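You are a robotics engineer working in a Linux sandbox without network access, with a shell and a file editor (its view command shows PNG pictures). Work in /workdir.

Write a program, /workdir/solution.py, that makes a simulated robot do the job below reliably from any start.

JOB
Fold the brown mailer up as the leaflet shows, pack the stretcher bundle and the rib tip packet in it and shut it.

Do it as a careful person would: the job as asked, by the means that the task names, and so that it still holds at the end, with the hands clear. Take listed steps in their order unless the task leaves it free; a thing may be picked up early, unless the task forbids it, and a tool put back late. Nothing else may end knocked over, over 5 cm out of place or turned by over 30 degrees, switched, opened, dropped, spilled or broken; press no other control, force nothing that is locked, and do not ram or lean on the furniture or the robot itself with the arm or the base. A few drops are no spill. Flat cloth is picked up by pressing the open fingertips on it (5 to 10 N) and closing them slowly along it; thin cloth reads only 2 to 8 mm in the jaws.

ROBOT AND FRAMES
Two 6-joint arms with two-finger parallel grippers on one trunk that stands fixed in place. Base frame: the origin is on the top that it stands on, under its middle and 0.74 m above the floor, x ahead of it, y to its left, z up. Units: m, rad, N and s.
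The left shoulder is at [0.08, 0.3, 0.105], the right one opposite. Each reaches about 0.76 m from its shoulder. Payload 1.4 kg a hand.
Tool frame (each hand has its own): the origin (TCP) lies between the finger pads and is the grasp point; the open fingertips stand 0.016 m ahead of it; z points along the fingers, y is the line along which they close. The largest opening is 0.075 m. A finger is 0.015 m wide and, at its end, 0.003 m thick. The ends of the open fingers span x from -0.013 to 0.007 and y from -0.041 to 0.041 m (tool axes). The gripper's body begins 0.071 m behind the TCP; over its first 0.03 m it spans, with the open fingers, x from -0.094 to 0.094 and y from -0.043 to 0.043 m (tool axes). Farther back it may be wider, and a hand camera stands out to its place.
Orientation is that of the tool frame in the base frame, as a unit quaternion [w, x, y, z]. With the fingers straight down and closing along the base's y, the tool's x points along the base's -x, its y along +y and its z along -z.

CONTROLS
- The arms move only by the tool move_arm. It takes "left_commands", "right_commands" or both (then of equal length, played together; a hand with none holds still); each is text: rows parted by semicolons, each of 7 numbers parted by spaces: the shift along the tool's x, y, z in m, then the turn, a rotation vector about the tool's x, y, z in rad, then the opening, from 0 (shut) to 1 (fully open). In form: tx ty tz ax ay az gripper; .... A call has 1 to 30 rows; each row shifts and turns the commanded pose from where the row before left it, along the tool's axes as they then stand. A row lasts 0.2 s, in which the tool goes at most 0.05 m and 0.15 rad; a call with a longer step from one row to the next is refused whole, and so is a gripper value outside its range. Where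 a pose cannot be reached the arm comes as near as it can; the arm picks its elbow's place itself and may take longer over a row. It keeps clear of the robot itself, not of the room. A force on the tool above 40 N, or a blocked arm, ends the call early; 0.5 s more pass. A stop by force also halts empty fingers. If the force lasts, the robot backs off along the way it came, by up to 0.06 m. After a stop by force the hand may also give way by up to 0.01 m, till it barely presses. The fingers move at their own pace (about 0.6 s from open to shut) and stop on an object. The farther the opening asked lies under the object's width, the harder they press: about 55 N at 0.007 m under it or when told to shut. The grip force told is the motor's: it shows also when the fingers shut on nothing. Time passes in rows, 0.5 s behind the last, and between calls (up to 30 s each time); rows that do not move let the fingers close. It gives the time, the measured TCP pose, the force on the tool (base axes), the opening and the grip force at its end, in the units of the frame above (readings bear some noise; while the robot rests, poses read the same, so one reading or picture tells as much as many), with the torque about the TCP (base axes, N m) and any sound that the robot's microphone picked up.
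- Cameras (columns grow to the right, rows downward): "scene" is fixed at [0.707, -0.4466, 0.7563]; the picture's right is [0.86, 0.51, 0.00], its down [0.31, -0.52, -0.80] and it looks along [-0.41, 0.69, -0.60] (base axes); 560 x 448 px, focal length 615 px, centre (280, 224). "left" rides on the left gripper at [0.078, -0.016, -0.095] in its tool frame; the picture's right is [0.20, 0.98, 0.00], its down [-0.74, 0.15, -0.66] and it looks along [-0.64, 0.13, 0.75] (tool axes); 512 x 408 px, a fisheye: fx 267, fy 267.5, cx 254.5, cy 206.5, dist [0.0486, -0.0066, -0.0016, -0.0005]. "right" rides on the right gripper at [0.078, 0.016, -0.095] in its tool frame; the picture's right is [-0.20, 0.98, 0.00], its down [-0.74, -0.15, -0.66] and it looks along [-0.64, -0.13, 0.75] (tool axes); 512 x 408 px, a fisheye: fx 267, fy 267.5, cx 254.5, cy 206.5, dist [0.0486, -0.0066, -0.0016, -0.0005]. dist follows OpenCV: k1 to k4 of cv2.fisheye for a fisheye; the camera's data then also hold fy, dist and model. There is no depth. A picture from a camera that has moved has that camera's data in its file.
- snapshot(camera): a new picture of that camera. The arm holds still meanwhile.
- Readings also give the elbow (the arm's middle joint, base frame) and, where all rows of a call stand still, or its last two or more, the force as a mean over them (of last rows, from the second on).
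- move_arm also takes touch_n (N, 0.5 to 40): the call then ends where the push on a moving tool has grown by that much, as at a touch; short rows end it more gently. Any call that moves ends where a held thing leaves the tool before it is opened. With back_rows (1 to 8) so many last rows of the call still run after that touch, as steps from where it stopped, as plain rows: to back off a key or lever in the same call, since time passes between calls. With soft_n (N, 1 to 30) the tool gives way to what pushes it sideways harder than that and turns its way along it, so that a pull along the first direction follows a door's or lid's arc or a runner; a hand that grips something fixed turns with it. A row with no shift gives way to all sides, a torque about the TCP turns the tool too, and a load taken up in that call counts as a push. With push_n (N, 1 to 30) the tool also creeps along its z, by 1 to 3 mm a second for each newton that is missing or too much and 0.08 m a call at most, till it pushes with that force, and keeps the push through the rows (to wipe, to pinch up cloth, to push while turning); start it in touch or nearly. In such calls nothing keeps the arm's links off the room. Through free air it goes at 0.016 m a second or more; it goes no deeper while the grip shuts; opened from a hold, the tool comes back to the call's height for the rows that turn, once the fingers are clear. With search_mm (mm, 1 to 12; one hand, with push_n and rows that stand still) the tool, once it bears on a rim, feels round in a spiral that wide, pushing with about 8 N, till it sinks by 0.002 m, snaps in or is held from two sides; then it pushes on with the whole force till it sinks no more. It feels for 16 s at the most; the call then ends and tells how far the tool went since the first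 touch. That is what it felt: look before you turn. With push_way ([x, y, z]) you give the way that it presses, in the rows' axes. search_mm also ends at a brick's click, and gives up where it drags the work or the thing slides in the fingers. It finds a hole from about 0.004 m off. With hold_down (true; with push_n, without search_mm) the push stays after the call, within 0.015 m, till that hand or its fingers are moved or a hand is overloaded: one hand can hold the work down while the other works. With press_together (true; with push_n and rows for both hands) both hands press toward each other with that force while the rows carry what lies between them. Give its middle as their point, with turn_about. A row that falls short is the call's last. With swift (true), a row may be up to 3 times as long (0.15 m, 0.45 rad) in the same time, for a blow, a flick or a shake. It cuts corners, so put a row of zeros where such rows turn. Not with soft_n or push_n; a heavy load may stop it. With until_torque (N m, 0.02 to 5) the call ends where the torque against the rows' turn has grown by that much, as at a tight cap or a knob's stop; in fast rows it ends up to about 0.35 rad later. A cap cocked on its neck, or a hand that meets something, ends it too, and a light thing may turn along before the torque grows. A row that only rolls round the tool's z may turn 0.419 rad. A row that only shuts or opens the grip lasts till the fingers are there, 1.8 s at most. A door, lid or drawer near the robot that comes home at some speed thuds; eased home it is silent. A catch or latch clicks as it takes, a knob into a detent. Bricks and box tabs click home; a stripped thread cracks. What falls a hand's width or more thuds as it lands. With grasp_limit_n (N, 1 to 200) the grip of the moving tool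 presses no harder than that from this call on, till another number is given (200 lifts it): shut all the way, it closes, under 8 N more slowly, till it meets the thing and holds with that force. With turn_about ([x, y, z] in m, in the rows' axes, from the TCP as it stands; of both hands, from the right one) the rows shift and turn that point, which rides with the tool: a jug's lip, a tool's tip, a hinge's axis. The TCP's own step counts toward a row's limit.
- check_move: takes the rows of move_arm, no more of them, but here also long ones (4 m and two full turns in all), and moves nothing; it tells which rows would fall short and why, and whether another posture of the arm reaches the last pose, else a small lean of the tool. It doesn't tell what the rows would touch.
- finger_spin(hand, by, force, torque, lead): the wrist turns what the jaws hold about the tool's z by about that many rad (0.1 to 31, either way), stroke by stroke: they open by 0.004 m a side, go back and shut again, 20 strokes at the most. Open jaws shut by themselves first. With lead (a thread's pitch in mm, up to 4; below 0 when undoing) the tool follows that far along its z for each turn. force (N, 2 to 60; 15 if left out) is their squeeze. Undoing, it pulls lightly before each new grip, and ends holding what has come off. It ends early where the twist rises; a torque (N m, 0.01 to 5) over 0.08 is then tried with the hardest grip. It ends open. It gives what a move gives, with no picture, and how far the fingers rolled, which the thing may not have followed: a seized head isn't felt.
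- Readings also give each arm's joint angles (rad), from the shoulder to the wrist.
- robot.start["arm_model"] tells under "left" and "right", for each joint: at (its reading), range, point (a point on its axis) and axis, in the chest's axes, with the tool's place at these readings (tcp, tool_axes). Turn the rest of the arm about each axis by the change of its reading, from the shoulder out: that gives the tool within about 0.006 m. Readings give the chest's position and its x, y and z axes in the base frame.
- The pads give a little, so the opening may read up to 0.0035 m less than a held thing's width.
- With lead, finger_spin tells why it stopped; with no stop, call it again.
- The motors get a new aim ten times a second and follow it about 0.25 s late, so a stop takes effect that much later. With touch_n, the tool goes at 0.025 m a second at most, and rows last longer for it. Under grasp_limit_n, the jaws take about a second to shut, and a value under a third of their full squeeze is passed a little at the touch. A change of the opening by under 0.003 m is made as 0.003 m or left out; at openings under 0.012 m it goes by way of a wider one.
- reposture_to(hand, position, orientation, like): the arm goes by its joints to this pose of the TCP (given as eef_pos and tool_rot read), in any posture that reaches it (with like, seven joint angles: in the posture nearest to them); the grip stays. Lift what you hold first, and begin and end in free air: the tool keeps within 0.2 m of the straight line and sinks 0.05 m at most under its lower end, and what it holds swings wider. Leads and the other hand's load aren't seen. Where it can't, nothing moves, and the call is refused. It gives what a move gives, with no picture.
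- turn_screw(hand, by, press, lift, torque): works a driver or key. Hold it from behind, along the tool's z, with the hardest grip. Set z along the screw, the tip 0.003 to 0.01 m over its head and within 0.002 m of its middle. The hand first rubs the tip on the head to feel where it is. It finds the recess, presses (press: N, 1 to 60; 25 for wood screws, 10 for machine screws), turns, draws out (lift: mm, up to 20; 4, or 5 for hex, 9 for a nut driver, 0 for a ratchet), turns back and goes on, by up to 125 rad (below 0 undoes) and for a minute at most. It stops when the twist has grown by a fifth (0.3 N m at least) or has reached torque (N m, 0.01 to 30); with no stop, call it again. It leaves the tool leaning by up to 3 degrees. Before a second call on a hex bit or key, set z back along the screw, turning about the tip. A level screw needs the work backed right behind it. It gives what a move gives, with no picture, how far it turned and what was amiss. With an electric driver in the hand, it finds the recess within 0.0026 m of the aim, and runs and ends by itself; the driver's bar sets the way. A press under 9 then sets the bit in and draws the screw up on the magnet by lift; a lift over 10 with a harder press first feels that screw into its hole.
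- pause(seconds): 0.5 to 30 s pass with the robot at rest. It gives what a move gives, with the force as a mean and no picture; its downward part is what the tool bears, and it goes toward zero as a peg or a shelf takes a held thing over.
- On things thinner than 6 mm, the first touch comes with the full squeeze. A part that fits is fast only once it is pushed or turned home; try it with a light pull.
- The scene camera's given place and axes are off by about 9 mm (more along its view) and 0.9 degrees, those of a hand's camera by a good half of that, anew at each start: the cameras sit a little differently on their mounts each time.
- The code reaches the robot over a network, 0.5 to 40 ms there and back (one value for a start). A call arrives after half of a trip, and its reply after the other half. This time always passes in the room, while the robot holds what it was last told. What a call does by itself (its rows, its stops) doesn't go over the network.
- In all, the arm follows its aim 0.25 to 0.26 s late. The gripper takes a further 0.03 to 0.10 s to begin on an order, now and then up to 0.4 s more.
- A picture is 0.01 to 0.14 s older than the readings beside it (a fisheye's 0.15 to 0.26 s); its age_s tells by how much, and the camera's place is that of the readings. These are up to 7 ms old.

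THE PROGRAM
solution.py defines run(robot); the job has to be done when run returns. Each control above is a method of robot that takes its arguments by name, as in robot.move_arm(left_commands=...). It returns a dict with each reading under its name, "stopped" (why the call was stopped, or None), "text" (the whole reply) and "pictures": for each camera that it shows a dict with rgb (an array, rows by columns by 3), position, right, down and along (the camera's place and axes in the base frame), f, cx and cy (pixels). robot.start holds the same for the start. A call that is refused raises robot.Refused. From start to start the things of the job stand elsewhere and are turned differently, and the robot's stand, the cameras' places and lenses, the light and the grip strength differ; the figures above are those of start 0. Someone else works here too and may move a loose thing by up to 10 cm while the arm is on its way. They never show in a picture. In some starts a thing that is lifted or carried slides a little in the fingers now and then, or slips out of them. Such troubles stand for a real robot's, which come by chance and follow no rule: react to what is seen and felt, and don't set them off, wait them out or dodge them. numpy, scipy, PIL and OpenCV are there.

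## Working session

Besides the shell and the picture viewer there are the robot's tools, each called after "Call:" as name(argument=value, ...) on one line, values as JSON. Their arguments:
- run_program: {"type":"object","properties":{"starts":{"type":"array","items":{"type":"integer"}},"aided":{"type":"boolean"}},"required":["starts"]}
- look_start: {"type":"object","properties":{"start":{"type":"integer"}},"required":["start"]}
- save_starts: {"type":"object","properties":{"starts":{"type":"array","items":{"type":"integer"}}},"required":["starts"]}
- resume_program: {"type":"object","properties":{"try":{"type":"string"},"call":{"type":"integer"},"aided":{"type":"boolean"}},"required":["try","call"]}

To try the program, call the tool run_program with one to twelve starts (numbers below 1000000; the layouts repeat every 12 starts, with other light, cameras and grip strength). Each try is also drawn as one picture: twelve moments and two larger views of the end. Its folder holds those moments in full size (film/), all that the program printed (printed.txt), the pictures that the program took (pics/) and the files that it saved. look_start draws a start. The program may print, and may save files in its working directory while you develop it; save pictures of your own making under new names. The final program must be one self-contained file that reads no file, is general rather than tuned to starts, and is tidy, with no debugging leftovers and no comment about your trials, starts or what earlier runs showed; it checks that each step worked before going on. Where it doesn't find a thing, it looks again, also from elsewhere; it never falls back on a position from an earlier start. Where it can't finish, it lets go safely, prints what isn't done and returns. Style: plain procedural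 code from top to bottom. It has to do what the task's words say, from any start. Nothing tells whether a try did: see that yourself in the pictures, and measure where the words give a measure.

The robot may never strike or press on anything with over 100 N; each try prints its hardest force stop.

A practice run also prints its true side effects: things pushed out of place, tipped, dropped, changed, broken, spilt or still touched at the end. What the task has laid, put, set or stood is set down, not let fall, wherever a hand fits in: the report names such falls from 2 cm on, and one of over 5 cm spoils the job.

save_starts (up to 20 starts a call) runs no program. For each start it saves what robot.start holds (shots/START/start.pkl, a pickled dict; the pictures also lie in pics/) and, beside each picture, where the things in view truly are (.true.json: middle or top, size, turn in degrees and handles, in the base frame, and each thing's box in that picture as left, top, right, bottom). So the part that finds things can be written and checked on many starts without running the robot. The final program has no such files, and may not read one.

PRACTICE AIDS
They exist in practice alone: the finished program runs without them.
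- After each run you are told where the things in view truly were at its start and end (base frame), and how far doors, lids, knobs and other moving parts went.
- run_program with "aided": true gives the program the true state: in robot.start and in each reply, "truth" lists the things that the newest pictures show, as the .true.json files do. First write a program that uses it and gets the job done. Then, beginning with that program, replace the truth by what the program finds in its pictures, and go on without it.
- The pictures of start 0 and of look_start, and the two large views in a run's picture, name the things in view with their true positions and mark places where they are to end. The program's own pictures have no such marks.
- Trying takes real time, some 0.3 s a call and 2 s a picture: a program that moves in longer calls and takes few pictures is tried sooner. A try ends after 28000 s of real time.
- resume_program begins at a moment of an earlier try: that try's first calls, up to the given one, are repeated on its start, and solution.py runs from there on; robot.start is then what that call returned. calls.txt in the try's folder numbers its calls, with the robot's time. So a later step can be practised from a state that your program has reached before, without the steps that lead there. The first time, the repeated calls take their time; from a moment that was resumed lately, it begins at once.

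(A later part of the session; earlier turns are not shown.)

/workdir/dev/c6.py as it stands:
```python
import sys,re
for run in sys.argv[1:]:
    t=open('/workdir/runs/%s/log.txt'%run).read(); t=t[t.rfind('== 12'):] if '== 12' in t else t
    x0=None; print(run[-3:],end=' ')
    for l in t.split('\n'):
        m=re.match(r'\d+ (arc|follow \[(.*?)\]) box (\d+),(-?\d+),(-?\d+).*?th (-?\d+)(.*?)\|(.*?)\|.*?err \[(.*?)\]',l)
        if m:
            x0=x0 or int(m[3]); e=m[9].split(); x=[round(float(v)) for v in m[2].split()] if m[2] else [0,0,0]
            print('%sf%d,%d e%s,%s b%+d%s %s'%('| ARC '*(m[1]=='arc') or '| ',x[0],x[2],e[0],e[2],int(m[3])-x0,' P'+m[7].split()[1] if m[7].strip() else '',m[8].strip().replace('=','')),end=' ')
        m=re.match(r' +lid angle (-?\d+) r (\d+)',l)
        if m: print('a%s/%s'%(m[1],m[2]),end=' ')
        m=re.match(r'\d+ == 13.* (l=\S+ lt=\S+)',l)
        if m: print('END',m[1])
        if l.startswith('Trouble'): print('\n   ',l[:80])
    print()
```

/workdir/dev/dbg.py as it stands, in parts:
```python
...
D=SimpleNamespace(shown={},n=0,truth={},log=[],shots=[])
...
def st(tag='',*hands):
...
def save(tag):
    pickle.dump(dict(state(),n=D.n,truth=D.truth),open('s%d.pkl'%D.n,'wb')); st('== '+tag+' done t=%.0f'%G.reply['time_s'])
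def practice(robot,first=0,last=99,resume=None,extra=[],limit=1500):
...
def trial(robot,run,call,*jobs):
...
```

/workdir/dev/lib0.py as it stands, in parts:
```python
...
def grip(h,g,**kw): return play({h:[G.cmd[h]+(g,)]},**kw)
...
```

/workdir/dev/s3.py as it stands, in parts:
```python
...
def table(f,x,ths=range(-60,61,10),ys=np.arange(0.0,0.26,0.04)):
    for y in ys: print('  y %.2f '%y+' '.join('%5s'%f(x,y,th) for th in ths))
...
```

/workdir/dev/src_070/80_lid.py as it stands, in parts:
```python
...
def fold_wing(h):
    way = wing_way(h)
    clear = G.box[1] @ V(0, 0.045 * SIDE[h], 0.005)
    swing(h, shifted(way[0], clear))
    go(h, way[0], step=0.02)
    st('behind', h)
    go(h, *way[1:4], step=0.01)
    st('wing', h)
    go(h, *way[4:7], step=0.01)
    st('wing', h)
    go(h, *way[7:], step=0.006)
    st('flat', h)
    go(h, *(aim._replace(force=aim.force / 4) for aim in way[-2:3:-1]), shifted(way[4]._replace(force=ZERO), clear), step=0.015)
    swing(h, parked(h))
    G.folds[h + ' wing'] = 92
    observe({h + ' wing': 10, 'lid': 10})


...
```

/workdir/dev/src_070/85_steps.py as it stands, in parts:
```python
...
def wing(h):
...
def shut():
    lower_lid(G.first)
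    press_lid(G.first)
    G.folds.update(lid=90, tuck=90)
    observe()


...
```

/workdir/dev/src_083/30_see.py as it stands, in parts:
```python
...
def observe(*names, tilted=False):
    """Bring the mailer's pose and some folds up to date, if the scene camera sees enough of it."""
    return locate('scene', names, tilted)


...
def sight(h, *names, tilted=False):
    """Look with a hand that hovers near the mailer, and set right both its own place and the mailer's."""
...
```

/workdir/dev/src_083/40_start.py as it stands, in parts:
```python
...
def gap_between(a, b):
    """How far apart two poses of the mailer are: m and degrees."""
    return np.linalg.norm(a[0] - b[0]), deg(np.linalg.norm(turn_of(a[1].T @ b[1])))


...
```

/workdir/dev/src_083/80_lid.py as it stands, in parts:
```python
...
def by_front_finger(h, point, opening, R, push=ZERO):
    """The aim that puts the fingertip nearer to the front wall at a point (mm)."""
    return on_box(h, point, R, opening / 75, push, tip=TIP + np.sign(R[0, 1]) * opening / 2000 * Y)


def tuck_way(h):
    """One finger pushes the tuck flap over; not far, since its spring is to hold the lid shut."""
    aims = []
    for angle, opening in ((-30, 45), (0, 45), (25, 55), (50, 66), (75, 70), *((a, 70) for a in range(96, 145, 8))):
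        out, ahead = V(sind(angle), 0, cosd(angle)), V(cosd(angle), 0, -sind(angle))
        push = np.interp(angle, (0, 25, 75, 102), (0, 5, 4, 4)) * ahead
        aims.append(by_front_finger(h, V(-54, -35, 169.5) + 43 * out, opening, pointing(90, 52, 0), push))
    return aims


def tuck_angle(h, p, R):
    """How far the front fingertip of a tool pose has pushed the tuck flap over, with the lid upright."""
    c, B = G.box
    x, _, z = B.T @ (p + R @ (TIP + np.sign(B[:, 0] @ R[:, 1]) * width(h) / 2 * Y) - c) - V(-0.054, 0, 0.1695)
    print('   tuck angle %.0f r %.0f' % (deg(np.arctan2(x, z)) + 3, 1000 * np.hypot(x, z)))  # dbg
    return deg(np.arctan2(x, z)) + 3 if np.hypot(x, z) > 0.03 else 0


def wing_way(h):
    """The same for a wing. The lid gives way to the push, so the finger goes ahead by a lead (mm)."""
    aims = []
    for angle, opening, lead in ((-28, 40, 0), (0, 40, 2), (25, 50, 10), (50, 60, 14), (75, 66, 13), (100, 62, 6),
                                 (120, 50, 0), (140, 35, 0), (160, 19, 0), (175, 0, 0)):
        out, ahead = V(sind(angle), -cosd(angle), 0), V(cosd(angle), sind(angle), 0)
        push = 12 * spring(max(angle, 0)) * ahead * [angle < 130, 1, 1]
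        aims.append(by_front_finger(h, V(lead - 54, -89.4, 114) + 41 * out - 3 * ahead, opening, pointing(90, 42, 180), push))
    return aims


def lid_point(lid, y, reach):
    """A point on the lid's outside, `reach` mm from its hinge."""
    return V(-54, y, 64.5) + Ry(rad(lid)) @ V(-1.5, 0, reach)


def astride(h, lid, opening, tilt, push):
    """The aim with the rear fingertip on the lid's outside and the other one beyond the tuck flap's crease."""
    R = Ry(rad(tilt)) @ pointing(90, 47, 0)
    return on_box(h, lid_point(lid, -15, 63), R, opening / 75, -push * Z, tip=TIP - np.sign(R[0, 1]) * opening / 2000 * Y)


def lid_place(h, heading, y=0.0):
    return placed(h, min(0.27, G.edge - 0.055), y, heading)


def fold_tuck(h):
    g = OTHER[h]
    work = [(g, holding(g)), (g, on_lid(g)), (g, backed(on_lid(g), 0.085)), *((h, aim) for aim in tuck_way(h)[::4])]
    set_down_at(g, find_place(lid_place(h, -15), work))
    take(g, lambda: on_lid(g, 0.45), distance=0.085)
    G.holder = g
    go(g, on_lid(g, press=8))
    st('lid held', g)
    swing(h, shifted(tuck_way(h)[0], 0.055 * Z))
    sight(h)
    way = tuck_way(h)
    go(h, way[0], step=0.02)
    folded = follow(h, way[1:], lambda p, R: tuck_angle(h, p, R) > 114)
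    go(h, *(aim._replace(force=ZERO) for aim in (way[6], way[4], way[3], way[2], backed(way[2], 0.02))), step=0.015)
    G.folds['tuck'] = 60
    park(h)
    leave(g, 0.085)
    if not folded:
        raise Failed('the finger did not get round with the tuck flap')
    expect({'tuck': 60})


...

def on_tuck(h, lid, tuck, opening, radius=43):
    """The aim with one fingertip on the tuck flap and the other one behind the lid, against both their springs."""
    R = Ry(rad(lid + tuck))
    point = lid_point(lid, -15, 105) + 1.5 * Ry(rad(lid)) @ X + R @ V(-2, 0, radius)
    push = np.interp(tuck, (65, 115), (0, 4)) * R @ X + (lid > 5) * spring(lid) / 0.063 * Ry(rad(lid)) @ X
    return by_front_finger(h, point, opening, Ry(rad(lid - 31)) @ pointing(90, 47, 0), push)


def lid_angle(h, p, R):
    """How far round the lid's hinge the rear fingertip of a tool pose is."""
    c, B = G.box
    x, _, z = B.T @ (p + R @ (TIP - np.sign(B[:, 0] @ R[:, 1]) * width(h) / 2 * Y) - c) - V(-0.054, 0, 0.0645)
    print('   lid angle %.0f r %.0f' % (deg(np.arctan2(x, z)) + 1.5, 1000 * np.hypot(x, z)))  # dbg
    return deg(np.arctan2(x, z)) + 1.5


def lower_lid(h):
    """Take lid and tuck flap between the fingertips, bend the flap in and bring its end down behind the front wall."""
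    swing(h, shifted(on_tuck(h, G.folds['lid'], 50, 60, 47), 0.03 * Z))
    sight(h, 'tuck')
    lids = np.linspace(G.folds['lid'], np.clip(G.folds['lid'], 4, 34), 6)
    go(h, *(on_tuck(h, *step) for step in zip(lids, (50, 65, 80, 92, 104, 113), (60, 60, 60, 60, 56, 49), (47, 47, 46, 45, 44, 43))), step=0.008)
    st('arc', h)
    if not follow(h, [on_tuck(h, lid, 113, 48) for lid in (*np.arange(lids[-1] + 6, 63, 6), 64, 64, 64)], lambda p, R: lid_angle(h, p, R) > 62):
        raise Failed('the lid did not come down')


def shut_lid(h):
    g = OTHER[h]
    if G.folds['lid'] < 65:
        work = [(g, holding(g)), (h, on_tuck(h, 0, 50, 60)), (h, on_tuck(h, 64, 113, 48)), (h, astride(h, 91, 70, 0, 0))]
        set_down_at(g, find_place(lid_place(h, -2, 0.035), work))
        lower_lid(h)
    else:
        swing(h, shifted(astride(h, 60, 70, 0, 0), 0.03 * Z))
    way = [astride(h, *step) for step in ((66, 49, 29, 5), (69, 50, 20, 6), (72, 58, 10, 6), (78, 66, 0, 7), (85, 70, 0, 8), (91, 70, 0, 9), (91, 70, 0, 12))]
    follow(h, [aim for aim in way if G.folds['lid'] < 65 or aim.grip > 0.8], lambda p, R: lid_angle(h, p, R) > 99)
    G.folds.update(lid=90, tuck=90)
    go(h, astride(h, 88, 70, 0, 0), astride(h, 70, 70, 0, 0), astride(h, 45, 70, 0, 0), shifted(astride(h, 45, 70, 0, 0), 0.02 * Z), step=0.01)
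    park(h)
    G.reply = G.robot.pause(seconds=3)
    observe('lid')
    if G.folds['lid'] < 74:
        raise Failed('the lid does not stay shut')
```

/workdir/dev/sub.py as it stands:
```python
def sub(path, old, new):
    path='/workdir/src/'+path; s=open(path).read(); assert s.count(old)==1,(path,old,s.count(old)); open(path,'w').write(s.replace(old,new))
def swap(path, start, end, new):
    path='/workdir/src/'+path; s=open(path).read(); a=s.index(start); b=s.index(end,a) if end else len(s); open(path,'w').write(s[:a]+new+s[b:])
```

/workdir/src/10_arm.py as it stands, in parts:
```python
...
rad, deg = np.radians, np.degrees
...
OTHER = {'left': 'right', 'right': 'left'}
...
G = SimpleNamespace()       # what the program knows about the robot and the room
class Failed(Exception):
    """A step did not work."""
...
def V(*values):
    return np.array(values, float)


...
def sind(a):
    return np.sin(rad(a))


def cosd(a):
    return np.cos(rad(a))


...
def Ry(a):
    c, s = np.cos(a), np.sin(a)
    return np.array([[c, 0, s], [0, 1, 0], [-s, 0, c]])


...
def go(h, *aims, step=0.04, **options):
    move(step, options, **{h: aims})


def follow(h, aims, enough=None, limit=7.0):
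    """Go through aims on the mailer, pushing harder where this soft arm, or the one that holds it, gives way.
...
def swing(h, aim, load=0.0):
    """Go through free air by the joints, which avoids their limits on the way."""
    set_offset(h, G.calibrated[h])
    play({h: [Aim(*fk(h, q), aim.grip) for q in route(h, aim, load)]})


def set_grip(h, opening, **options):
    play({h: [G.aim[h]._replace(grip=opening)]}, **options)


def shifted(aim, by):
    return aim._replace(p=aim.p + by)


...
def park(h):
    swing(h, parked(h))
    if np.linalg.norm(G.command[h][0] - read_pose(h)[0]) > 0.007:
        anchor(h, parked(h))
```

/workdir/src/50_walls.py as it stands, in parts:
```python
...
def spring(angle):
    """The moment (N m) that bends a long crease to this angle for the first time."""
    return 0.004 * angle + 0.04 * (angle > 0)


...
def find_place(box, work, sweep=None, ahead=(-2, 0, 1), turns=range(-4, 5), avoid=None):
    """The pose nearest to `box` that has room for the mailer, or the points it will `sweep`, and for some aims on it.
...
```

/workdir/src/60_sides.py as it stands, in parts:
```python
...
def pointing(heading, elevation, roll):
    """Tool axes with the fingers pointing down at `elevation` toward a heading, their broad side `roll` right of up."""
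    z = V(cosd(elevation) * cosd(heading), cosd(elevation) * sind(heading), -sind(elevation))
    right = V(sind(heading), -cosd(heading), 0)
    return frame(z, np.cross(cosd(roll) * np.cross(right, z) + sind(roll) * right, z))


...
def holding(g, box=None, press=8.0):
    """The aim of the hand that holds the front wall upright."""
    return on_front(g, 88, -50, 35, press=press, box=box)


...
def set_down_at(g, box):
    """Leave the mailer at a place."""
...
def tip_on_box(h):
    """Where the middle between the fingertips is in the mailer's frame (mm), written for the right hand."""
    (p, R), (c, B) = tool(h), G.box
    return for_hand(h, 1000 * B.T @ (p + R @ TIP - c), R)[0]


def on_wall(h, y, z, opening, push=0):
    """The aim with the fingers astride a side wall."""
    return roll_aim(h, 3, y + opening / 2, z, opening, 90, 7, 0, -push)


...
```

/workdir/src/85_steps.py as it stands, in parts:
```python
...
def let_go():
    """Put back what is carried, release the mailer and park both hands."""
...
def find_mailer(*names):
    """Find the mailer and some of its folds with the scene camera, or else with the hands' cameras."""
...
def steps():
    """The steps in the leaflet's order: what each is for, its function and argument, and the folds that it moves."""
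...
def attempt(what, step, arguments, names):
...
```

```bash
cd /workdir
cd dev; python3 - <<'E'
from sub import *
f='80_lid.py'
swap(f,"def tuck_way(h):","def tuck_angle",'''def tuck_way(h):
    """One finger pushes the tuck flap over; not far, since its spring is to hold the lid shut.

    The lid gives way to the push, so the finger goes ahead by a lead (mm)."""
    aims = []
    for angle, opening, lead in ((-30, 45, 0), (0, 45, 1), (25, 55, 8), (50, 66, 13), (75, 70, 10), (96, 70, 3),
                                 *((angle, 70, 0) for angle in range(104, 145, 8))):
        out, ahead = V(sind(angle), 0, cosd(angle)), V(cosd(angle), 0, -sind(angle))
        push = np.interp(angle, (0, 25, 75), (0, 5, 4)) * ahead
        aims.append(by_front_finger(h, V(lead - 54, -35, 169.5) + 42 * out, opening, pointing(90, 52, 0), push))
    return aims


''')
sub(f,"if np.hypot(x, z) > 0.03 else 0","if np.hypot(x, z) > 0.033 else 0")
sub(f,'''    """The same for a wing. The lid gives way to the push, so the finger goes ahead by a lead (mm)."""''','''    """The same for a wing, which is then pinched flat against the lid."""''')
sub(f,'''    folded = follow(h, way[1:], lambda p, R: tuck_angle(h, p, R) > 114)
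''','''    go(h, *way[1:4], step=0.01)
    st('tuck', h)
    folded = follow(h, way[4:], lambda p, R: tuck_angle(h, p, R) > 112)
''')
swap(f,"def on_tuck(","def lid_angle",'''def on_tuck(h, lid, tuck, opening, radius=43, lead=0):
    """The aim with one fingertip on the tuck flap and the other one behind the lid; with a lead it pushes the lid too."""
    L, R = Ry(rad(lid)), Ry(rad(lid + tuck))
    point = lid_point(lid, -15, 105) + (1.5 + lead) * L @ X + R @ V(-2, 0, radius)
    push = np.interp(tuck, (65, 110), (0, 3)) * R @ X + (lead > 0) * L @ V(1 + spring(lid) / 0.063, 0, -1.5)
    return by_front_finger(h, point, opening, Ry(rad(lid - 31)) @ pointing(90, 47, 0), push)


def lowering(h, lids):
    """The tuck flap goes ever deeper between the fingers as the lid comes down, which keeps the mailer on the table."""
    return [on_tuck(h, lid, np.interp(lid, (5, 52), (92, 112)), 52 if lid < 40 else 49, lead=6) for lid in lids]


''')
s=open('/workdir/src/'+f).read(); s=s[:s.index('def lower_lid')]+'''def lower_lid(h):
    """Take lid and tuck flap between the fingertips, bend the flap in and bring its end down behind the front wall."""
    swing(h, shifted(on_tuck(h, G.folds['lid'], 50, 60, 47), 0.03 * Z))
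    sight(h, 'tuck')
    lids = np.linspace(G.folds['lid'], np.clip(G.folds['lid'], 4, 34), 4)
    go(h, *(on_tuck(h, *step) for step in zip(lids, (50, 65, 80, 92), (60, 60, 60, 56), (47, 47, 46, 44))), step=0.008)
    st('arc', h)
    follow(h, lowering(h, np.arange(lids[-1] + 4, 45, 6)))
    box = G.box
    G.folds.update(lid=42, tuck=110)
    if not observe('lid', 'tuck') or gap_between(box, G.box)[0] < 0.012:
        G.box = box
    if not follow(h, lowering(h, (46, 52, 58, 62, 65, 65, 65)), lambda p, R: lid_angle(h, p, R) > 67):
        raise Failed('the lid did not come down')


def shut_lid(h):
    g = OTHER[h]
    if G.folds['lid'] < 65:
        work = [(g, holding(g)), (h, on_tuck(h, 0, 50, 60)), (h, *lowering(h, [65])), (h, astride(h, 91, 70, 0, 0))]
        set_down_at(g, find_place(lid_place(h, -2, 0.035), work))
        lower_lid(h)
        way = [astride(h, 70, 49, 29, 5), astride(h, 72, 50, 20, 6)]
    else:
        swing(h, shifted(astride(h, 60, 70, 0, 0), 0.03 * Z))
        way = []
    way += [astride(h, *step) for step in ((74, 58, 10, 6), (78, 66, 0, 7), (85, 70, 0, 8), (91, 70, 0, 9), (91, 70, 0, 12))]
    follow(h, way, lambda p, R: lid_angle(h, p, R) > 99)
    go(h, *(astride(h, lid, 70, 0, 0) for lid in (88, 70, 45)), shifted(astride(h, 45, 70, 0, 0), 0.08 * Z), step=0.012)
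    G.folds.update(lid=20, tuck=60)         # the way home has to pass a lid that sprang open, too
    park(h)
    G.reply = G.robot.pause(seconds=3)
    G.folds.update(lid=90, tuck=90)
    find_mailer('lid')
    if G.folds['lid'] < 74:
        G.folds['tuck'] = 60
        raise Failed('the lid does not stay shut')
'''
open('/workdir/src/'+f,'w').write(s)
E
cat > x1.py <<'E'
def run(robot): practice(robot,first=13,resume='083_start*/s*')
D.patience=1
E
./mk dev/x1.py; grep "== 12" ../runs/083_start{158,162}/log.txt | cut -c1-80
```

```text
../runs/083_start158/log.txt:376 == 12 the right wing done t=796 box 278,0,0 th 
../runs/083_start162/log.txt:341 == 12 the right wing done t=772 box 279,7,0 th 
```

Call:
resume_program(try="083_start162", call=341, aided=true)

```text
start 162: the program ran to its end; ended at 838 s after 34 calls; force stops 0; side effects: none; picture: runs/085_start162/film.png
truly, at the start (base frame, m): brown mailer middle [0.213, 0.127, 0.002], turned 96.0 degrees; stretcher bundle middle [0.155, 0.599, 0.018], turned 43.0 degrees; brown mailer inside top [0.209, 0.126, 0.003], turned 96.0 degrees; rib tip packet middle [0.048, 0.504, 0.019], turned -46.0 degrees; brown mailer right front ear middle [0.284, 0.257, 0.002], turned to -0.0 degrees (shut 90.0, open 0.0); brown mailer front wall middle [0.298, 0.136, 0.002], turned to 0.0 degrees (shut 90.0, open 0.0); brown mailer right outer wall middle [0.199, 0.258, 0.002], turned to -0.0 degrees (shut 90.0, open 0.0); brown mailer right wall top middle [0.195, 0.293, 0.002], turned to 0.0 degrees (shut 90.0, open 0.0); brown mailer right inner wall middle [0.191, 0.327, 0.002], turned to 0.0 degrees (shut 90.0, open 0.0); brown mailer left inner wall middle [0.235, -0.074,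 0.002], turned to 0.0 degrees (shut 90.0, open 0.0); brown mailer right back ear middle [0.116, 0.238, 0.002], turned to 0.0 degrees (shut 90.0, open 0.0); brown mailer left front ear middle [0.31, 0.015, 0.002], turned to -0.0 degrees (shut 90.0, open 0.0); brown mailer left wall top middle [0.232, -0.04, 0.002], turned to 0.0 degrees (shut 90.0, open 0.0); brown mailer back wall middle [0.128, 0.117, 0.002], turned to -0.0 degrees (shut 90.0, open 0.0); brown mailer left outer wall middle [0.228, -0.005, 0.002], turned to -0.0 degrees (shut 90.0, open 0.0); brown mailer right lid wing middle [0.032, 0.22, 0.002], turned to 0.0 degrees (shut 90.0, open 0.0)
truly, at the end (base frame, m): brown mailer middle [0.277, 0.04, 0.002], turned 90.0 degrees; goods board middle [0.121, 0.569, 0.005], turned -49.0 degrees; white tray middle [-0.195, 0.615, 0.015], turned 90.0 degrees
truly, parts that move: brown mailer right front ear turns from 90 (shut) to 0 (open) degrees: -0 at the start, -26.8 to 172 on the way, 89.5 at the end; brown mailer front wall turns from 90 (shut) to 0 (open) degrees: 0 at the start, -2.9 to 147.6 on the way, 89.2 at the end; brown mailer right outer wall turns from 90 (shut) to 0 (open) degrees: -0 at the start, -0.6 to 90.4 on the way, 89.6 at the end; brown mailer right wall top turns from 90 (shut) to 0 (open) degrees: 0 at the start, 0 to 99.5 on the way, 82.3 at the end; brown mailer right inner wall turns from 90 (shut) to 0 (open) degrees: 0 at the start, 0 to 104.8 on the way, 97 at the end; brown mailer left inner wall turns from 90 (shut) to 0 (open) degrees: 0 at the start, 0 to 109.3 on the way, 97.4 at the end; brown mailer right back ear turns from 90 (shut) to 0 (open) degrees: 0 at the start, -3 to 172 on the way, 89.5 at the end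; brown mailer left front ear turns from 90 (shut) to 0 (open) degrees: -0 at the start, -26.8 to 172 on the way, 89.5 at the end
all done 375 []
```

```bash
cd /workdir; d=$(ls -d runs/0[89]* | tail -1); echo $d; python3 dev/c6.py ${d#runs/}; grep -E " [SLR] |tight|!|Trouble" $d/log.txt | cut -c1-160
```

```text
runs/085_start162
162 | ARC f0,0 e2,6 b+0 fw90 bw91 l7 lt85 Lfe90? Lbe90? Low90? Lwt82 Liw97 Llw89 Rfe90 Rbe90? Row90? Rwt82 Riw97 Rlw89 | f0,0 e5,-3 b+0 l11 lt98 | f-2,1 e2,-1 b+0 l15 lt100 | f-2,2 e0,0 b+0 l21 lt104 | f-2,2 e-1,-1 b+0 l25 lt109 | f-2,2 e-2,-1 b+0 l30 lt112 | f-2,2 e-1,-1 b+0 l36 lt114 | f-2,2 e-3,1 b+0 l42 lt119 | f0,0 e-2,-1 b+0 l45 a51/65 | f0,0 e1,0 b+0 l52 a58/66 | f0,0 e0,-1 b+0 l60 lt117 a65/65 | f0,0 e0,-2 b+0 l65 a70/65 | f0,0 e4,-4 b-1 l70 lt113 a75/66 | f0,1 e3,-3 b-1 l73 lt107 a76/66 | f-1,2 e-6,-5 b-3 lt102 a75/56 | f0,3 e-13,-8 b-3 l80 lt98 a81/48 | f1,4 e-9,-3 b+1 l85 lt94 a86/53 | f3,4 e-9,-2 b+2 l91 lt88 a91/54 | f4,2 e-9,-2 b+2  a92/54 END l=91? lt=88?

   343 S 181/197 m0.10 moved 4 err [-4  4  0] -2.1 
   348 S 370/460 m0.08 moved 2 err [-2  4  0] -1.0 
   350 R 161/191 m0.00 moved 4 err [-5  2  0] -3.2  dq [ 0.  -0.  -0.1 -0.2 -0.  -0.4]
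   359 S 280/339 m0.03 moved 2 err [-5  4  0] -2.1 l-3 lt-5
   375 S 289/330 m0.03 moved 6 err [-3  3  0] -1.9 l-8
```

```bash
cd /workdir; cat > dev/x2.py <<'E'
def v1():
    h='right'; G.grip[h]=0; wall=tip_on_box(h)[1]; D.patience=3
    go(h, on_wall(h, wall, 28, 0), step=0.01); set_grip(h, 0.22, grasp_limit_n=200)
    go(h, on_wall(h, wall, 31, 23), on_wall(h, wall, 88, 24), step=0.02)
    G.folds.update({h + ' outer': 51, h + ' top': 52, h + ' inner': 63}); st('FAILED',h)
    let_go(); find_mailer(*steps()[4][3]); attempt(*steps()[4]); save('4')
def run(robot): trial(robot,'083_start163',183,v1)
E
dev/mk dev/x2.py
```

```text
(no output)
```

Call:
resume_program(try="083_start163", call=183, aided=true)

```text
start 163: the program ran to its end; ended at 698 s after 165 calls; force stops 0; side effects: none; picture: runs/086_start163/film.png
truly, at the start (base frame, m): brown mailer middle [0.179, 0.129, 0.002], turned 113.0 degrees; stretcher bundle middle [0.109, 0.504, 0.018], turned -178.0 degrees; brown mailer inside top [0.176, 0.128, 0.003], turned 113.0 degrees; rib tip packet middle [0.252, 0.505, 0.019], turned 93.0 degrees; brown mailer right front ear middle [0.21, 0.274, 0.002], turned to -0.0 degrees (shut 90.0, open 0.0); brown mailer front wall middle [0.258, 0.162, 0.002], turned to 0.0 degrees (shut 90.0, open 0.0); brown mailer left front ear middle [0.304, 0.05, 0.002], turned to -0.0 degrees (shut 90.0, open 0.0); brown mailer right outer wall middle [0.128, 0.251, 0.002], turned to -0.0 degrees (shut 90.0, open 0.0); brown mailer left inner wall middle [0.258, -0.056, 0.002], turned to 0.0 degrees (shut 90.0, open 0.0); brown mailer right wall top middle [0.114, 0.283, 0.002], turned to 0.0 degrees (shut 90.0, open 0.0); brown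 mailer right inner wall middle [0.101, 0.315, 0.002], turned to 0.0 degrees (shut 90.0, open 0.0); brown mailer left wall top middle [0.244, -0.025, 0.002], turned to 0.0 degrees (shut 90.0, open 0.0); goods board middle [0.154, 0.504, 0.005], turned 90.0 degrees; brown mailer left outer wall middle [0.231, 0.007, 0.002], turned to -0.0 degrees (shut 90.0, open 0.0); brown mailer right back ear middle [0.055, 0.208, 0.002], turned to 0.0 degrees (shut 90.0, open 0.0); brown mailer back wall middle [0.1, 0.096, 0.002], turned to -0.0 degrees (shut 90.0, open 0.0)
truly, at the end (base frame, m): brown mailer middle [0.299, 0.04, 0.002], turned 59.0 degrees; stretcher bundle middle [0.109, 0.504, 0.018], turned -178.0 degrees; brown mailer inside top [0.296, 0.042, 0.003], turned 59.0 degrees; rib tip packet middle [0.252, 0.505, 0.019], turned 93.0 degrees; goods board middle [0.154, 0.504, 0.005], turned 90.0 degrees; white tray middle [-0.195, 0.615, 0.015], turned 90.0 degrees; brown mailer right lid wing middle [0.306, 0.168, 0.117], turned to 1.0 degrees (shut 90.0, open 0.0); brown mailer right back ear middle [0.314, 0.173, 0.032], turned to -2.7 degrees (shut 90.0, open 0.0); brown mailer right inner wall middle [0.404, 0.212, 0.004], turned to 0.9 degrees (shut 90.0, open 0.0)
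truly, parts that move: brown mailer right front ear turns from 90 (shut) to 0 (open) degrees: -0 at the start, -12.1 to -0 on the way, -11.9 at the end; brown mailer front wall turns from 90 (shut) to 0 (open) degrees: 0 at the start, 0 to 91.3 on the way, 87.7 at the end; brown mailer left front ear turns from 90 (shut) to 0 (open) degrees: -0 at the start, -0 to 90.2 on the way, 89.5 at the end; brown mailer right outer wall turns from 90 (shut) to 0 (open) degrees: -0 at the start, -0 to 4.6 on the way, 0.7 at the end; brown mailer left inner wall turns from 90 (shut) to 0 (open) degrees: 0 at the start, 0 to 110.7 on the way, 99.3 at the end; brown mailer right wall top turns from 90 (shut) to 0 (open) degrees: 0 at the start, 0 to 1.1 on the way, 0.8 at the end; brown mailer right inner wall turns from 90 (shut) to 0 (open) degrees: 0 at the start, 0 to 1.2 on the way, 0.9 at the end; brown mailer left wall top turns from 90 (shut) to 0 (open) degrees: 0 at the start, 0 to 79.9 on the way, 79.9 at the end
```

```bash
cd /workdir; d=$(ls -d runs/0[89]* | tail -1); echo $d; cut -c1-180 $d/log.txt
```

```text
runs/086_start163
186 FAILED box 276,31,0 th -30 |fw=86? bw=86? Lfe=-12 Rfe=89 Rbe=87 Row=52 Rwt=53 Riw=63 | r tip [   4 -100   83] err [ 1  0 -5] 1deg w22.7
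   196 S 389/433 m0.01 moved 5 err [1 1 0] 0.2 
   place [10. 10.  0.] 0 -17
   199 L 144/195 m0.01 moved 3 err [ 0 -1  0] -0.3  dq [-0.1 -0.1 -0.1  0.1 -0.1  0.3]
200 before pinch box 276,31,0 th -30 |bw=76 | l tip [59 46 37] err [3 3 5] 1deg w37.0
   203 S 275/334 m0.01 moved 12 err [ 1 -3 -4] 0.4 
   208 S 416/460 m0.01 moved 3 err [1 0 0] 0.1 
   210 L 71/91 m0.01 moved 2 err [-2  0  0] 0.5 bw+7 dq [-0.  -0.1 -0.1 -0.3 -0.2  0.1]
211 before pinch box 287,37,0 th -28 |fw=88 bw=72 | l tip [-60 118  36] err [1 3 2] 1deg w37.4
213 square box 286,35,3 th -30 |bw=88 Lbe=-2 | l tip [-53 119  35] err [1 4 0] 1deg w2.1
   214 S 93/99 m0.06 moved 3 err [ 2  3 -3] 0.7 
   216 R 182/243 m0.00 moved 1 err [ 2  5 -3] 1.4  dq [-0.1 -0.1 -0.1 -0.4  0.3 -0.4]
217 over box 286,35,2 th -29 |Row=80 | r tip [ -2 -87  70] err [-1 -1  1] 1deg w69.7
219 astride box 278,38,3 th -35 pitch -0 roll -1 |Lbe=-7 Low=2 Rbe=89 Row=86 Rwt=49 Riw=90 | r tip [-16 -96  50] err [-17 -10  22] 9deg w36.1
220 follow [0. 0. 0.] box 278,38,3 th -35 pitch -0 roll -1 | | r tip [-16 -96  50] err [-17 -10  22] 9deg w36.1
221 follow [ 1.7  0.9 -6.7] box 278,38,3 th -35 pitch -0 roll -1 |Row=89 Rwt=75 Riw=97 | r tip [  -9 -100   36] err [-11  -7   8] 6deg w22.3
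223 squeezed 54N box 284,39,5 th -32 pitch -0 roll -2 |Lbe=-4 Riw=106 | r tip [ -2 -95  40] err [-5  0  9] 5deg w10.7
224 eased 10N box 284,39,5 th -32 pitch -0 roll -2 | | r tip [ -3 -96  40] err [-5  0  9] 5deg w11.3
225 squeezed 59N box 284,39,5 th -32 pitch -0 roll -2 | | r tip [ -3 -96  40] err [-5  0  9] 4deg w10.7
226 eased 10N box 283,39,5 th -32 pitch -0 roll -2 | | r tip [ -4 -96  40] err [-6  0  9] 5deg w11.5
227 squeezed 59N box 283,39,5 th -32 pitch -0 roll -2 | | r tip [ -3 -96  40] err [-6  0  9] 4deg w10.7
228 eased 10N box 283,39,5 th -32 pitch -0 roll -2 | | r tip [ -4 -96  40] err [-6  0  9] 4deg w11.3
229 squeezed 60N box 283,39,5 th -32 pitch -0 roll -2 | | r tip [ -3 -96  40] err [-6  0  9] 4deg w10.7
230 eased 10N box 283,39,5 th -33 pitch -0 roll -2 | | r tip [ -4 -96  40] err [-6  0  9] 4deg w11.5
231 squeezed 60N box 283,39,5 th -32 pitch -0 roll -2 | | r tip [ -4 -96  40] err [-6  0  9] 4deg w10.7
232 eased 10N box 283,39,5 th -33 pitch -0 roll -2 | | r tip [ -3 -96  40] err [-6  0  9] 4deg w11.5
233 squeezed 59N box 283,39,5 th -33 pitch -0 roll -2 | | r tip [ -3 -96  40] err [-6  0  9] 4deg w10.7
234 eased 10N box 283,39,5 th -33 pitch -0 roll -2 | | r tip [ -3 -96  40] err [-6  0  9] 4deg w11.5
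235 squeezed 59N box 283,39,5 th -33 pitch -0 roll -2 | | r tip [ -4 -96  40] err [-6  0  9] 4deg w10.7
236 eased 10N box 283,39,5 th -33 pitch -0 roll -2 | | r tip [ -4 -96  41] err [-6  0  9] 4deg w11.5
237 squeezed 59N box 283,39,5 th -33 pitch -0 roll -3 | | r tip [ -4 -96  41] err [-6  0  9] 4deg w10.7
238 eased 10N box 283,39,5 th -33 pitch -0 roll -3 | | r tip [ -4 -96  41] err [-6  0  9] 4deg w11.5
241 opened box 283,39,5 th -33 pitch -0 roll -3 |Rwt=70 Riw=105 | r tip [ -4 -96  41] err [-6  0 12] 4deg w16.6
243 squeezed 59N box 283,39,5 th -33 pitch -0 roll -3 |Rwt=71 Riw=109 | r tip [ -3 -96  41] err [-6  0  9] 4deg w10.7
244 eased 10N box 283,39,5 th -33 pitch -0 roll -3 | | r tip [ -4 -96  41] err [-6  0  9] 4deg w11.3
245 squeezed 60N box 283,39,5 th -33 pitch -0 roll -3 | | r tip [ -3 -96  41] err [-6  0 10] 4deg w10.7
246 eased 10N box 283,39,5 th -33 pitch -0 roll -3 | | r tip [ -4 -96  41] err [-6  0 10] 4deg w11.3
247 squeezed 59N box 283,39,5 th -33 pitch -0 roll -3 | | r tip [ -4 -96  41] err [-6  0 10] 4deg w10.7
248 eased 10N box 283,39,5 th -33 pitch -0 roll -3 | | r tip [ -3 -96  41] err [-6  0 10] 4deg w11.3
249 squeezed 59N box 283,39,5 th -33 pitch -0 roll -3 | | r tip [ -4 -96  41] err [-6  0 10] 4deg w10.7
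250 eased 10N box 283,39,5 th -33 pitch -0 roll -3 | | r tip [ -4 -96  41] err [-6  0 10] 4deg w11.3
251 squeezed 59N box 283,39,5 th -33 pitch -0 roll -3 | | r tip [ -4 -96  41] err [-6  0 10] 4deg w10.7
252 eased 10N box 283,39,5 th -33 pitch -0 roll -3 | | r tip [ -4 -96  41] err [-6  0 10] 4deg w11.3
253 squeezed 60N box 283,39,5 th -33 pitch -0 roll -3 | | r tip [ -4 -96  41] err [-6  0 10] 4deg w10.7
254 eased 10N box 283,39,5 th -33 pitch -0 roll -3 | | r tip [ -4 -96  41] err [-6  0 10] 4deg w11.3
255 squeezed 59N box 283,39,5 th -33 pitch -0 roll -3 | | r tip [ -4 -96  41] err [-6  0 10] 4deg w10.7
256 eased 10N box 283,39,5 th -33 pitch -0 roll -3 | | r tip [ -4 -96  41] err [-6  0 10] 4deg w11.3
257 squeezed 59N box 283,39,5 th -33 pitch -0 roll -3 | | r tip [ -4 -96  41] err [-6  0 10] 4deg w10.7
258 eased 10N box 283,39,5 th -33 pitch -0 roll -3 | | r tip [ -4 -96  41] err [-6  0 10] 4deg w11.3
261 opened box 283,39,5 th -33 pitch -0 roll -3 |Riw=103 | r tip [ -4 -96  41] err [-6 -1 12] 4deg w16.6
263 squeezed 58N box 283,38,5 th -33 pitch -0 roll -3 |fw=86 Riw=110 | r tip [ -3 -96  41] err [-6  0 10] 4deg w10.5
264 eased 10N box 283,38,5 th -33 pitch -0 roll -3 | | r tip [ -3 -96  41] err [-6  0 10] 4deg w11.3
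265 squeezed 59N box 283,38,5 th -33 pitch -0 roll -3 | | r tip [ -3 -96  41] err [-6  0 10] 4deg w10.7
266 eased 10N box 283,38,5 th -33 pitch -0 roll -3 | | r tip [ -3 -96  41] err [-6  0 10] 4deg w11.3
267 squeezed 59N box 283,38,5 th -33 pitch -0 roll -3 | | r tip [ -3 -96  41] err [-6  0 10] 4deg w10.7
268 eased 10N box 283,38,5 th -33 pitch -0 roll -3 | | r tip [ -3 -96  41] err [-6  0 10] 4deg w11.3
269 squeezed 59N box 283,38,5 th -33 pitch -0 roll -3 | | r tip [ -3 -96  41] err [-6  0 10] 4deg w10.7
270 eased 10N box 283,38,5 th -33 pitch -0 roll -3 | | r tip [ -3 -96  41] err [-6  0 10] 4deg w11.3
271 squeezed 59N box 283,38,5 th -33 pitch -0 roll -3 | | r tip [ -3 -96  41] err [-6  0 10] 4deg w10.7
272 eased 10N box 283,38,5 th -33 pitch -0 roll -3 | | r tip [ -3 -96  41] err [-6  0 10] 4deg w11.3
273 squeezed 60N box 283,38,5 th -33 pitch -0 roll -3 | | r tip [ -3 -96  41] err [-6  0 10] 4deg w10.7
274 eased 10N box 283,38,5 th -33 pitch -0 roll -3 | | r tip [ -3 -96  41] err [-6  0 10] 4deg w11.3
275 squeezed 59N box 283,38,5 th -33 pitch -0 roll -3 | | r tip [ -3 -96  41] err [-6  0 10] 4deg w10.7
276 eased 10N box 283,38,5 th -33 pitch -0 roll -3 | | r tip [ -3 -96  41] err [-6  0 10] 4deg w11.3
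277 squeezed 59N box 283,38,5 th -33 pitch -0 roll -3 | | r tip [ -3 -96  41] err [-6  0 10] 4deg w10.7
278 eased 10N box 283,38,5 th -33 pitch -0 roll -3 | | r tip [ -3 -96  41] err [-6  0 10] 4deg w11.3
281 opened box 283,38,5 th -33 pitch -0 roll -3 |Riw=103 | r tip [ -3 -96  41] err [-6 -1 12] 4deg w16.6
283 squeezed 60N box 283,38,5 th -33 pitch -0 roll -3 |Rwt=69 Riw=111 | r tip [ -3 -96  41] err [-5  0  9] 4deg w10.5
284 eased 10N box 283,38,5 th -33 pitch -0 roll -3 | | r tip [ -3 -96  41] err [-6  0  9] 4deg w11.3
285 squeezed 59N box 283,38,5 th -33 pitch -0 roll -3 | | r tip [ -3 -96  41] err [-6  0  9] 4deg w10.7
286 eased 10N box 283,38,5 th -33 pitch -0 roll -3 | | r tip [ -3 -96  41] err [-6  0  9] 4deg w11.3
287 squeezed 59N box 283,38,5 th -33 pitch -0 roll -3 | | r tip [ -3 -96  41] err [-6  0  9] 4deg w10.7
288 eased 9N box 283,38,5 th -33 pitch -0 roll -3 | | r tip [ -3 -96  41] err [-6  0  9] 4deg w11.3
289 squeezed 59N box 283,38,5 th -33 pitch -0 roll -3 | | r tip [ -3 -96  41] err [-5  0  9] 4deg w10.7
290 eased 10N box 283,38,5 th -33 pitch -0 roll -3 | | r tip [ -3 -96  41] err [-6  0  9] 4deg w11.3
291 squeezed 59N box 283,38,5 th -33 pitch -0 roll -3 | | r tip [ -3 -96  41] err [-6  0  9] 4deg w10.7
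292 eased 10N box 283,38,6 th -33 pitch -0 roll -3 | | r tip [ -3 -96  41] err [-6  0  9] 4deg w11.3
293 squeezed 59N box 283,38,6 th -33 pitch -0 roll -3 | | r tip [ -3 -96  41] err [-6  0  9] 4deg w10.7
294 eased 10N box 283,38,6 th -33 pitch -0 roll -3 | | r tip [ -3 -96  41] err [-6  0  9] 4deg w11.3
295 squeezed 59N box 283,38,6 th -33 pitch -0 roll -3 | | r tip [ -3 -96  41] err [-6  0 10] 4deg w10.7
296 eased 10N box 283,38,6 th -33 pitch -0 roll -3 | | r tip [ -3 -96  41] err [-6  0 10] 4deg w11.3
297 squeezed 58N box 283,38,6 th -33 pitch -0 roll -3 | | r tip [ -3 -96  41] err [-5  0 10] 4deg w10.7
298 eased 10N box 283,38,6 th -33 pitch -0 roll -3 | | r tip [ -3 -96  41] err [-6  0 10] 4deg w11.3
301 opened box 283,38,6 th -33 pitch -0 roll -3 |Rwt=71 Riw=103 | r tip [ -3 -96  41] err [-6  0 12] 4deg w16.6
Trouble with the right side wall: the side wall did not click home.
302 FAILED box 282,36,8 th -34 pitch 0 roll -5 |fw=86 bw=88? Lfe=-12? Lbe=-6 Low=5 Rfe=88 Rbe=89 Row=78 Rwt=55 Riw=64 | l tip [-52 119  33] err [ 4  8 -2] 2deg w2.1 | r tip [   2 -
   311 S 397/429 m0.01 moved 4 err [1 0 0] -0.0 Row-4
   place [10. 10.  0.] 0 -17
   314 L 153/188 m0.01 moved 4 err [-2 -2  0] -0.8  dq [-0.1 -0.  -0.  -0.  -0.2  0. ]
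315 before pinch box 283,37,0 th -34 |bw=76 Lbe=-2 Row=52? Rwt=53? Riw=62 | l tip [58 46 26] err [ 3  3 -6] 1deg w37.0
   318 S 290/353 m0.01 moved 4 err [ 0 -1  0] 0.2 
   323 S 402/448 m0.01 moved 1 err [2 0 0] -0.1 
   325 L 76/111 m0.01 moved 3 err [-1 -1  0] 0.7  dq [-0.   0.  -0.1 -0.1 -0.2  0.1]
326 before pinch box 286,44,0 th -28 |bw=73 | l tip [-62 119  37] err [1 4 3] 1deg w37.2
328 square box 288,42,0 th -29 |bw=87 | l tip [-53 119  36] err [1 4 1] 2deg w2.1
   329 S 88/98 m0.07 moved 5 err [2 4 0] 0.7 
   331 R 161/201 m0.00 moved 2 err [ 2  6 -2] 1.8  dq [-0.1 -0.   0.  -0.2  0.4 -0.1]
332 over box 289,42,2 th -29 |Row=84 | r tip [ -1 -86  70] err [ 0 -1  1] 1deg w69.5
334 astride box 286,42,0 th -30 |Row=90 Rwt=69 Riw=80 | r tip [  1 -90  30] err [-2 -4  2] 2deg w33.4
335 follow [0. 0. 0.] box 286,42,0 th -30 | | r tip [  1 -90  30] err [-2 -4  2] 2deg w33.4
336 follow [ 0.3  0.6 -0.9] box 286,42,0 th -30 |Rwt=75 Riw=90 | r tip [  1 -96  28] err [-2 -3  0] 2deg w21.0
338 squeezed 59N box 287,42,0 th -30 |Rwt=69 Riw=111 | r tip [   2 -101   29] err [-1 -5 -2] 2deg w8.6
  ! 340 heard click, click
340 rubbed 15N box 287,42,0 th -30 |Rwt=80 Riw=100 | r tip [   4 -103   23] err [ 1 -1 -5] 1deg w9.2
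342 opened box 286,42,0 th -30 | | r tip [   2 -103   26] err [ 0 -1 -2] 1deg w16.2
   348 S 382/409 m0.02 moved 9 err [1 2 0] -0.0 
348 == 4 done t=698 box 283,40,0 th -31 |fw=88? bw=87? Lfe=-12? Lbe=-3 Rfe=90? Rbe=90? Row=90? Rwt=80? Riw=99?
```

```bash
cd /workdir; sed -n '/== 7 /,/== 9 /p' runs/083_start164/log.txt | cut -c1-150; grep -c "^stretcher bundle\|^rib tip packet" runs/08[23]_start*/log.txt | tr '\n' ' '; grep -h "moved [1-9][0-9]" runs/083_start*/log.txt | awk '$6>25' | cut -c1-100 | head -20
```

```text
237 == 7 the left side wall done t=570 box 245,-38,0 th -13 |fw=89? bw=89? l=-2? Lfe=90? Lbe=90? Low=90? Lwt=80? Liw=99? Rfe=90 Rbe=90 Row=90 Rwt=83 R
   place [0. 0. 0.] 0 0
   240 L 148/245 m0.01 moved 2 err [10  0  0] 2.2  dq [-0.1  0.3  0.2  0.   0.5 -0.3]
241 before pinch box 245,-38,0 th -13 | | l tip [58 42 39] err [ 3 -1  7] 1deg w37.0
   244 S 232/281 m0.02 moved 5 err [9 3 0] 2.1 
   248 S 312/383 m0.02 moved 4 err [10  3  0] 2.5 
rib tip packet left (20, 0) -1 [-10.    4.7  -0.5]
252 down box 263,-6,0 th -17 | | l tip [-99 525  10] err [ 3 -1  7] 1deg w74.9
   258 L 122/154 m0.09 moved 7 err [ 6 -2  0] 2.7  dq [-0.2 -0.5 -0.3  1.   0.5  1.2]
260 laid box 263,-6,0 th -17 | | l tip [-20  18  14] err [5 0 6] 1deg w43.6
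   267 S 321/387 m0.05 moved 8 err [10  3  0] 1.9 
reach [0.045 0.045 0.022] [-0.022  0.01   0.012]
267 == 8 the rib tip packet done t=627 box 260,-3,0 th -15 |fw=89? bw=89? Lfe=90 Lbe=90 Low=90 Lwt=80 Liw=99 Rfe=90? Rbe=90 Row=90 Rwt=83 Riw=97
   place [0. 0. 0.] 0 0
stretcher bundle left (12, 0) -1 [-17.1   1.1  -0. ]
271 down box 260,-3,0 th -15 | | l tip [-228  544   10] err [6 1 8] 1deg w51.8
  ! 275 stopped stopped in row 11 (left hand): the held thing left the tool; the commanded pose is now the measured one
  ! 275 heard thud
   282 S 325/390 m0.05 moved 0 err [10  3  0] 1.9 
reach [0.19  0.546 0.027] [-0.142  0.48   0.018]
stretcher bundle left (12, 0) -1 [-11.9   2.1  -0. ]
286 down box 260,-3,0 th -15 | | l tip [-145  486    8] err [3 0 6] 1deg w52.1
   292 L 48/64 m0.12 moved 6 err [ 7 -2  0] 1.6  dq [-0.2 -0.2 -0.1  0.4  0.5  0.1]
294 laid box 260,-3,0 th -15 | | l tip [25 -1  7] err [3 1 4] 0deg w21.5
   300 S 319/386 m0.08 moved 6 err [10  3  0] 1.9 
reach [0.036 0.078 0.021] [ 0.024 -0.005  0.012]
300 == 9 the stretcher bundle done t=688 box 260,-3,0 th -15 |fw=89? bw=89? Lfe=90? Lbe=90 Low=90 Lwt=80 Liw=99 Rfe=90 Rbe=90 Row=90 Rwt=83 Riw=97
runs/082_start128/log.txt:0 runs/082_start58/log.txt:0 runs/083_start156/log.txt:2 runs/083_start157/log.txt:2 runs/083_start158/log.txt:2 runs/083_start159/log.txt:2 runs/083_start160/log.txt:2 runs/083_start161/log.txt:2 runs/083_start162/log.txt:2 runs/083_start163/log.txt:0 runs/083_start164/log.txt:3 runs/083_start165/log.txt:2 runs/083_start166/log.txt:2 runs/083_start167/log.txt:2    63 S 341/377 m0.03 moved 28 err [1 1 0] 0.6 
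   76 S 326/376 m0.02 moved 45 err [1 1 0] 0.7 
   247 S 328/426 m0.02 moved 88 err [ 2 -2  0] 1.6 Lwt-41 Liw-32
   63 S 240/269 m0.01 moved 27 err [0 1 0] -0.5 
   64 S 307/334 m0.01 moved 42 err [ 1 -1  0] -0.9 
   249 R 138/181 m0.01 moved 39 err [ 9 42  0] 1.6 Row-33 Rwt-30 Riw+55 dq [-0.  -0.1 -0.1 -0.5 -0.6
   62 S 341/380 m0.03 moved 44 err [0 1 0] 1.8 
   75 S 348/394 m0.01 moved 48 err [1 3 0] 2.5 
   265 S 105/145 m0.07 moved 53 err [-65  -7 -54] 1.4 
   277 S 127/186 m0.06 moved 133 err [-72 104 -54] 2.7 
```

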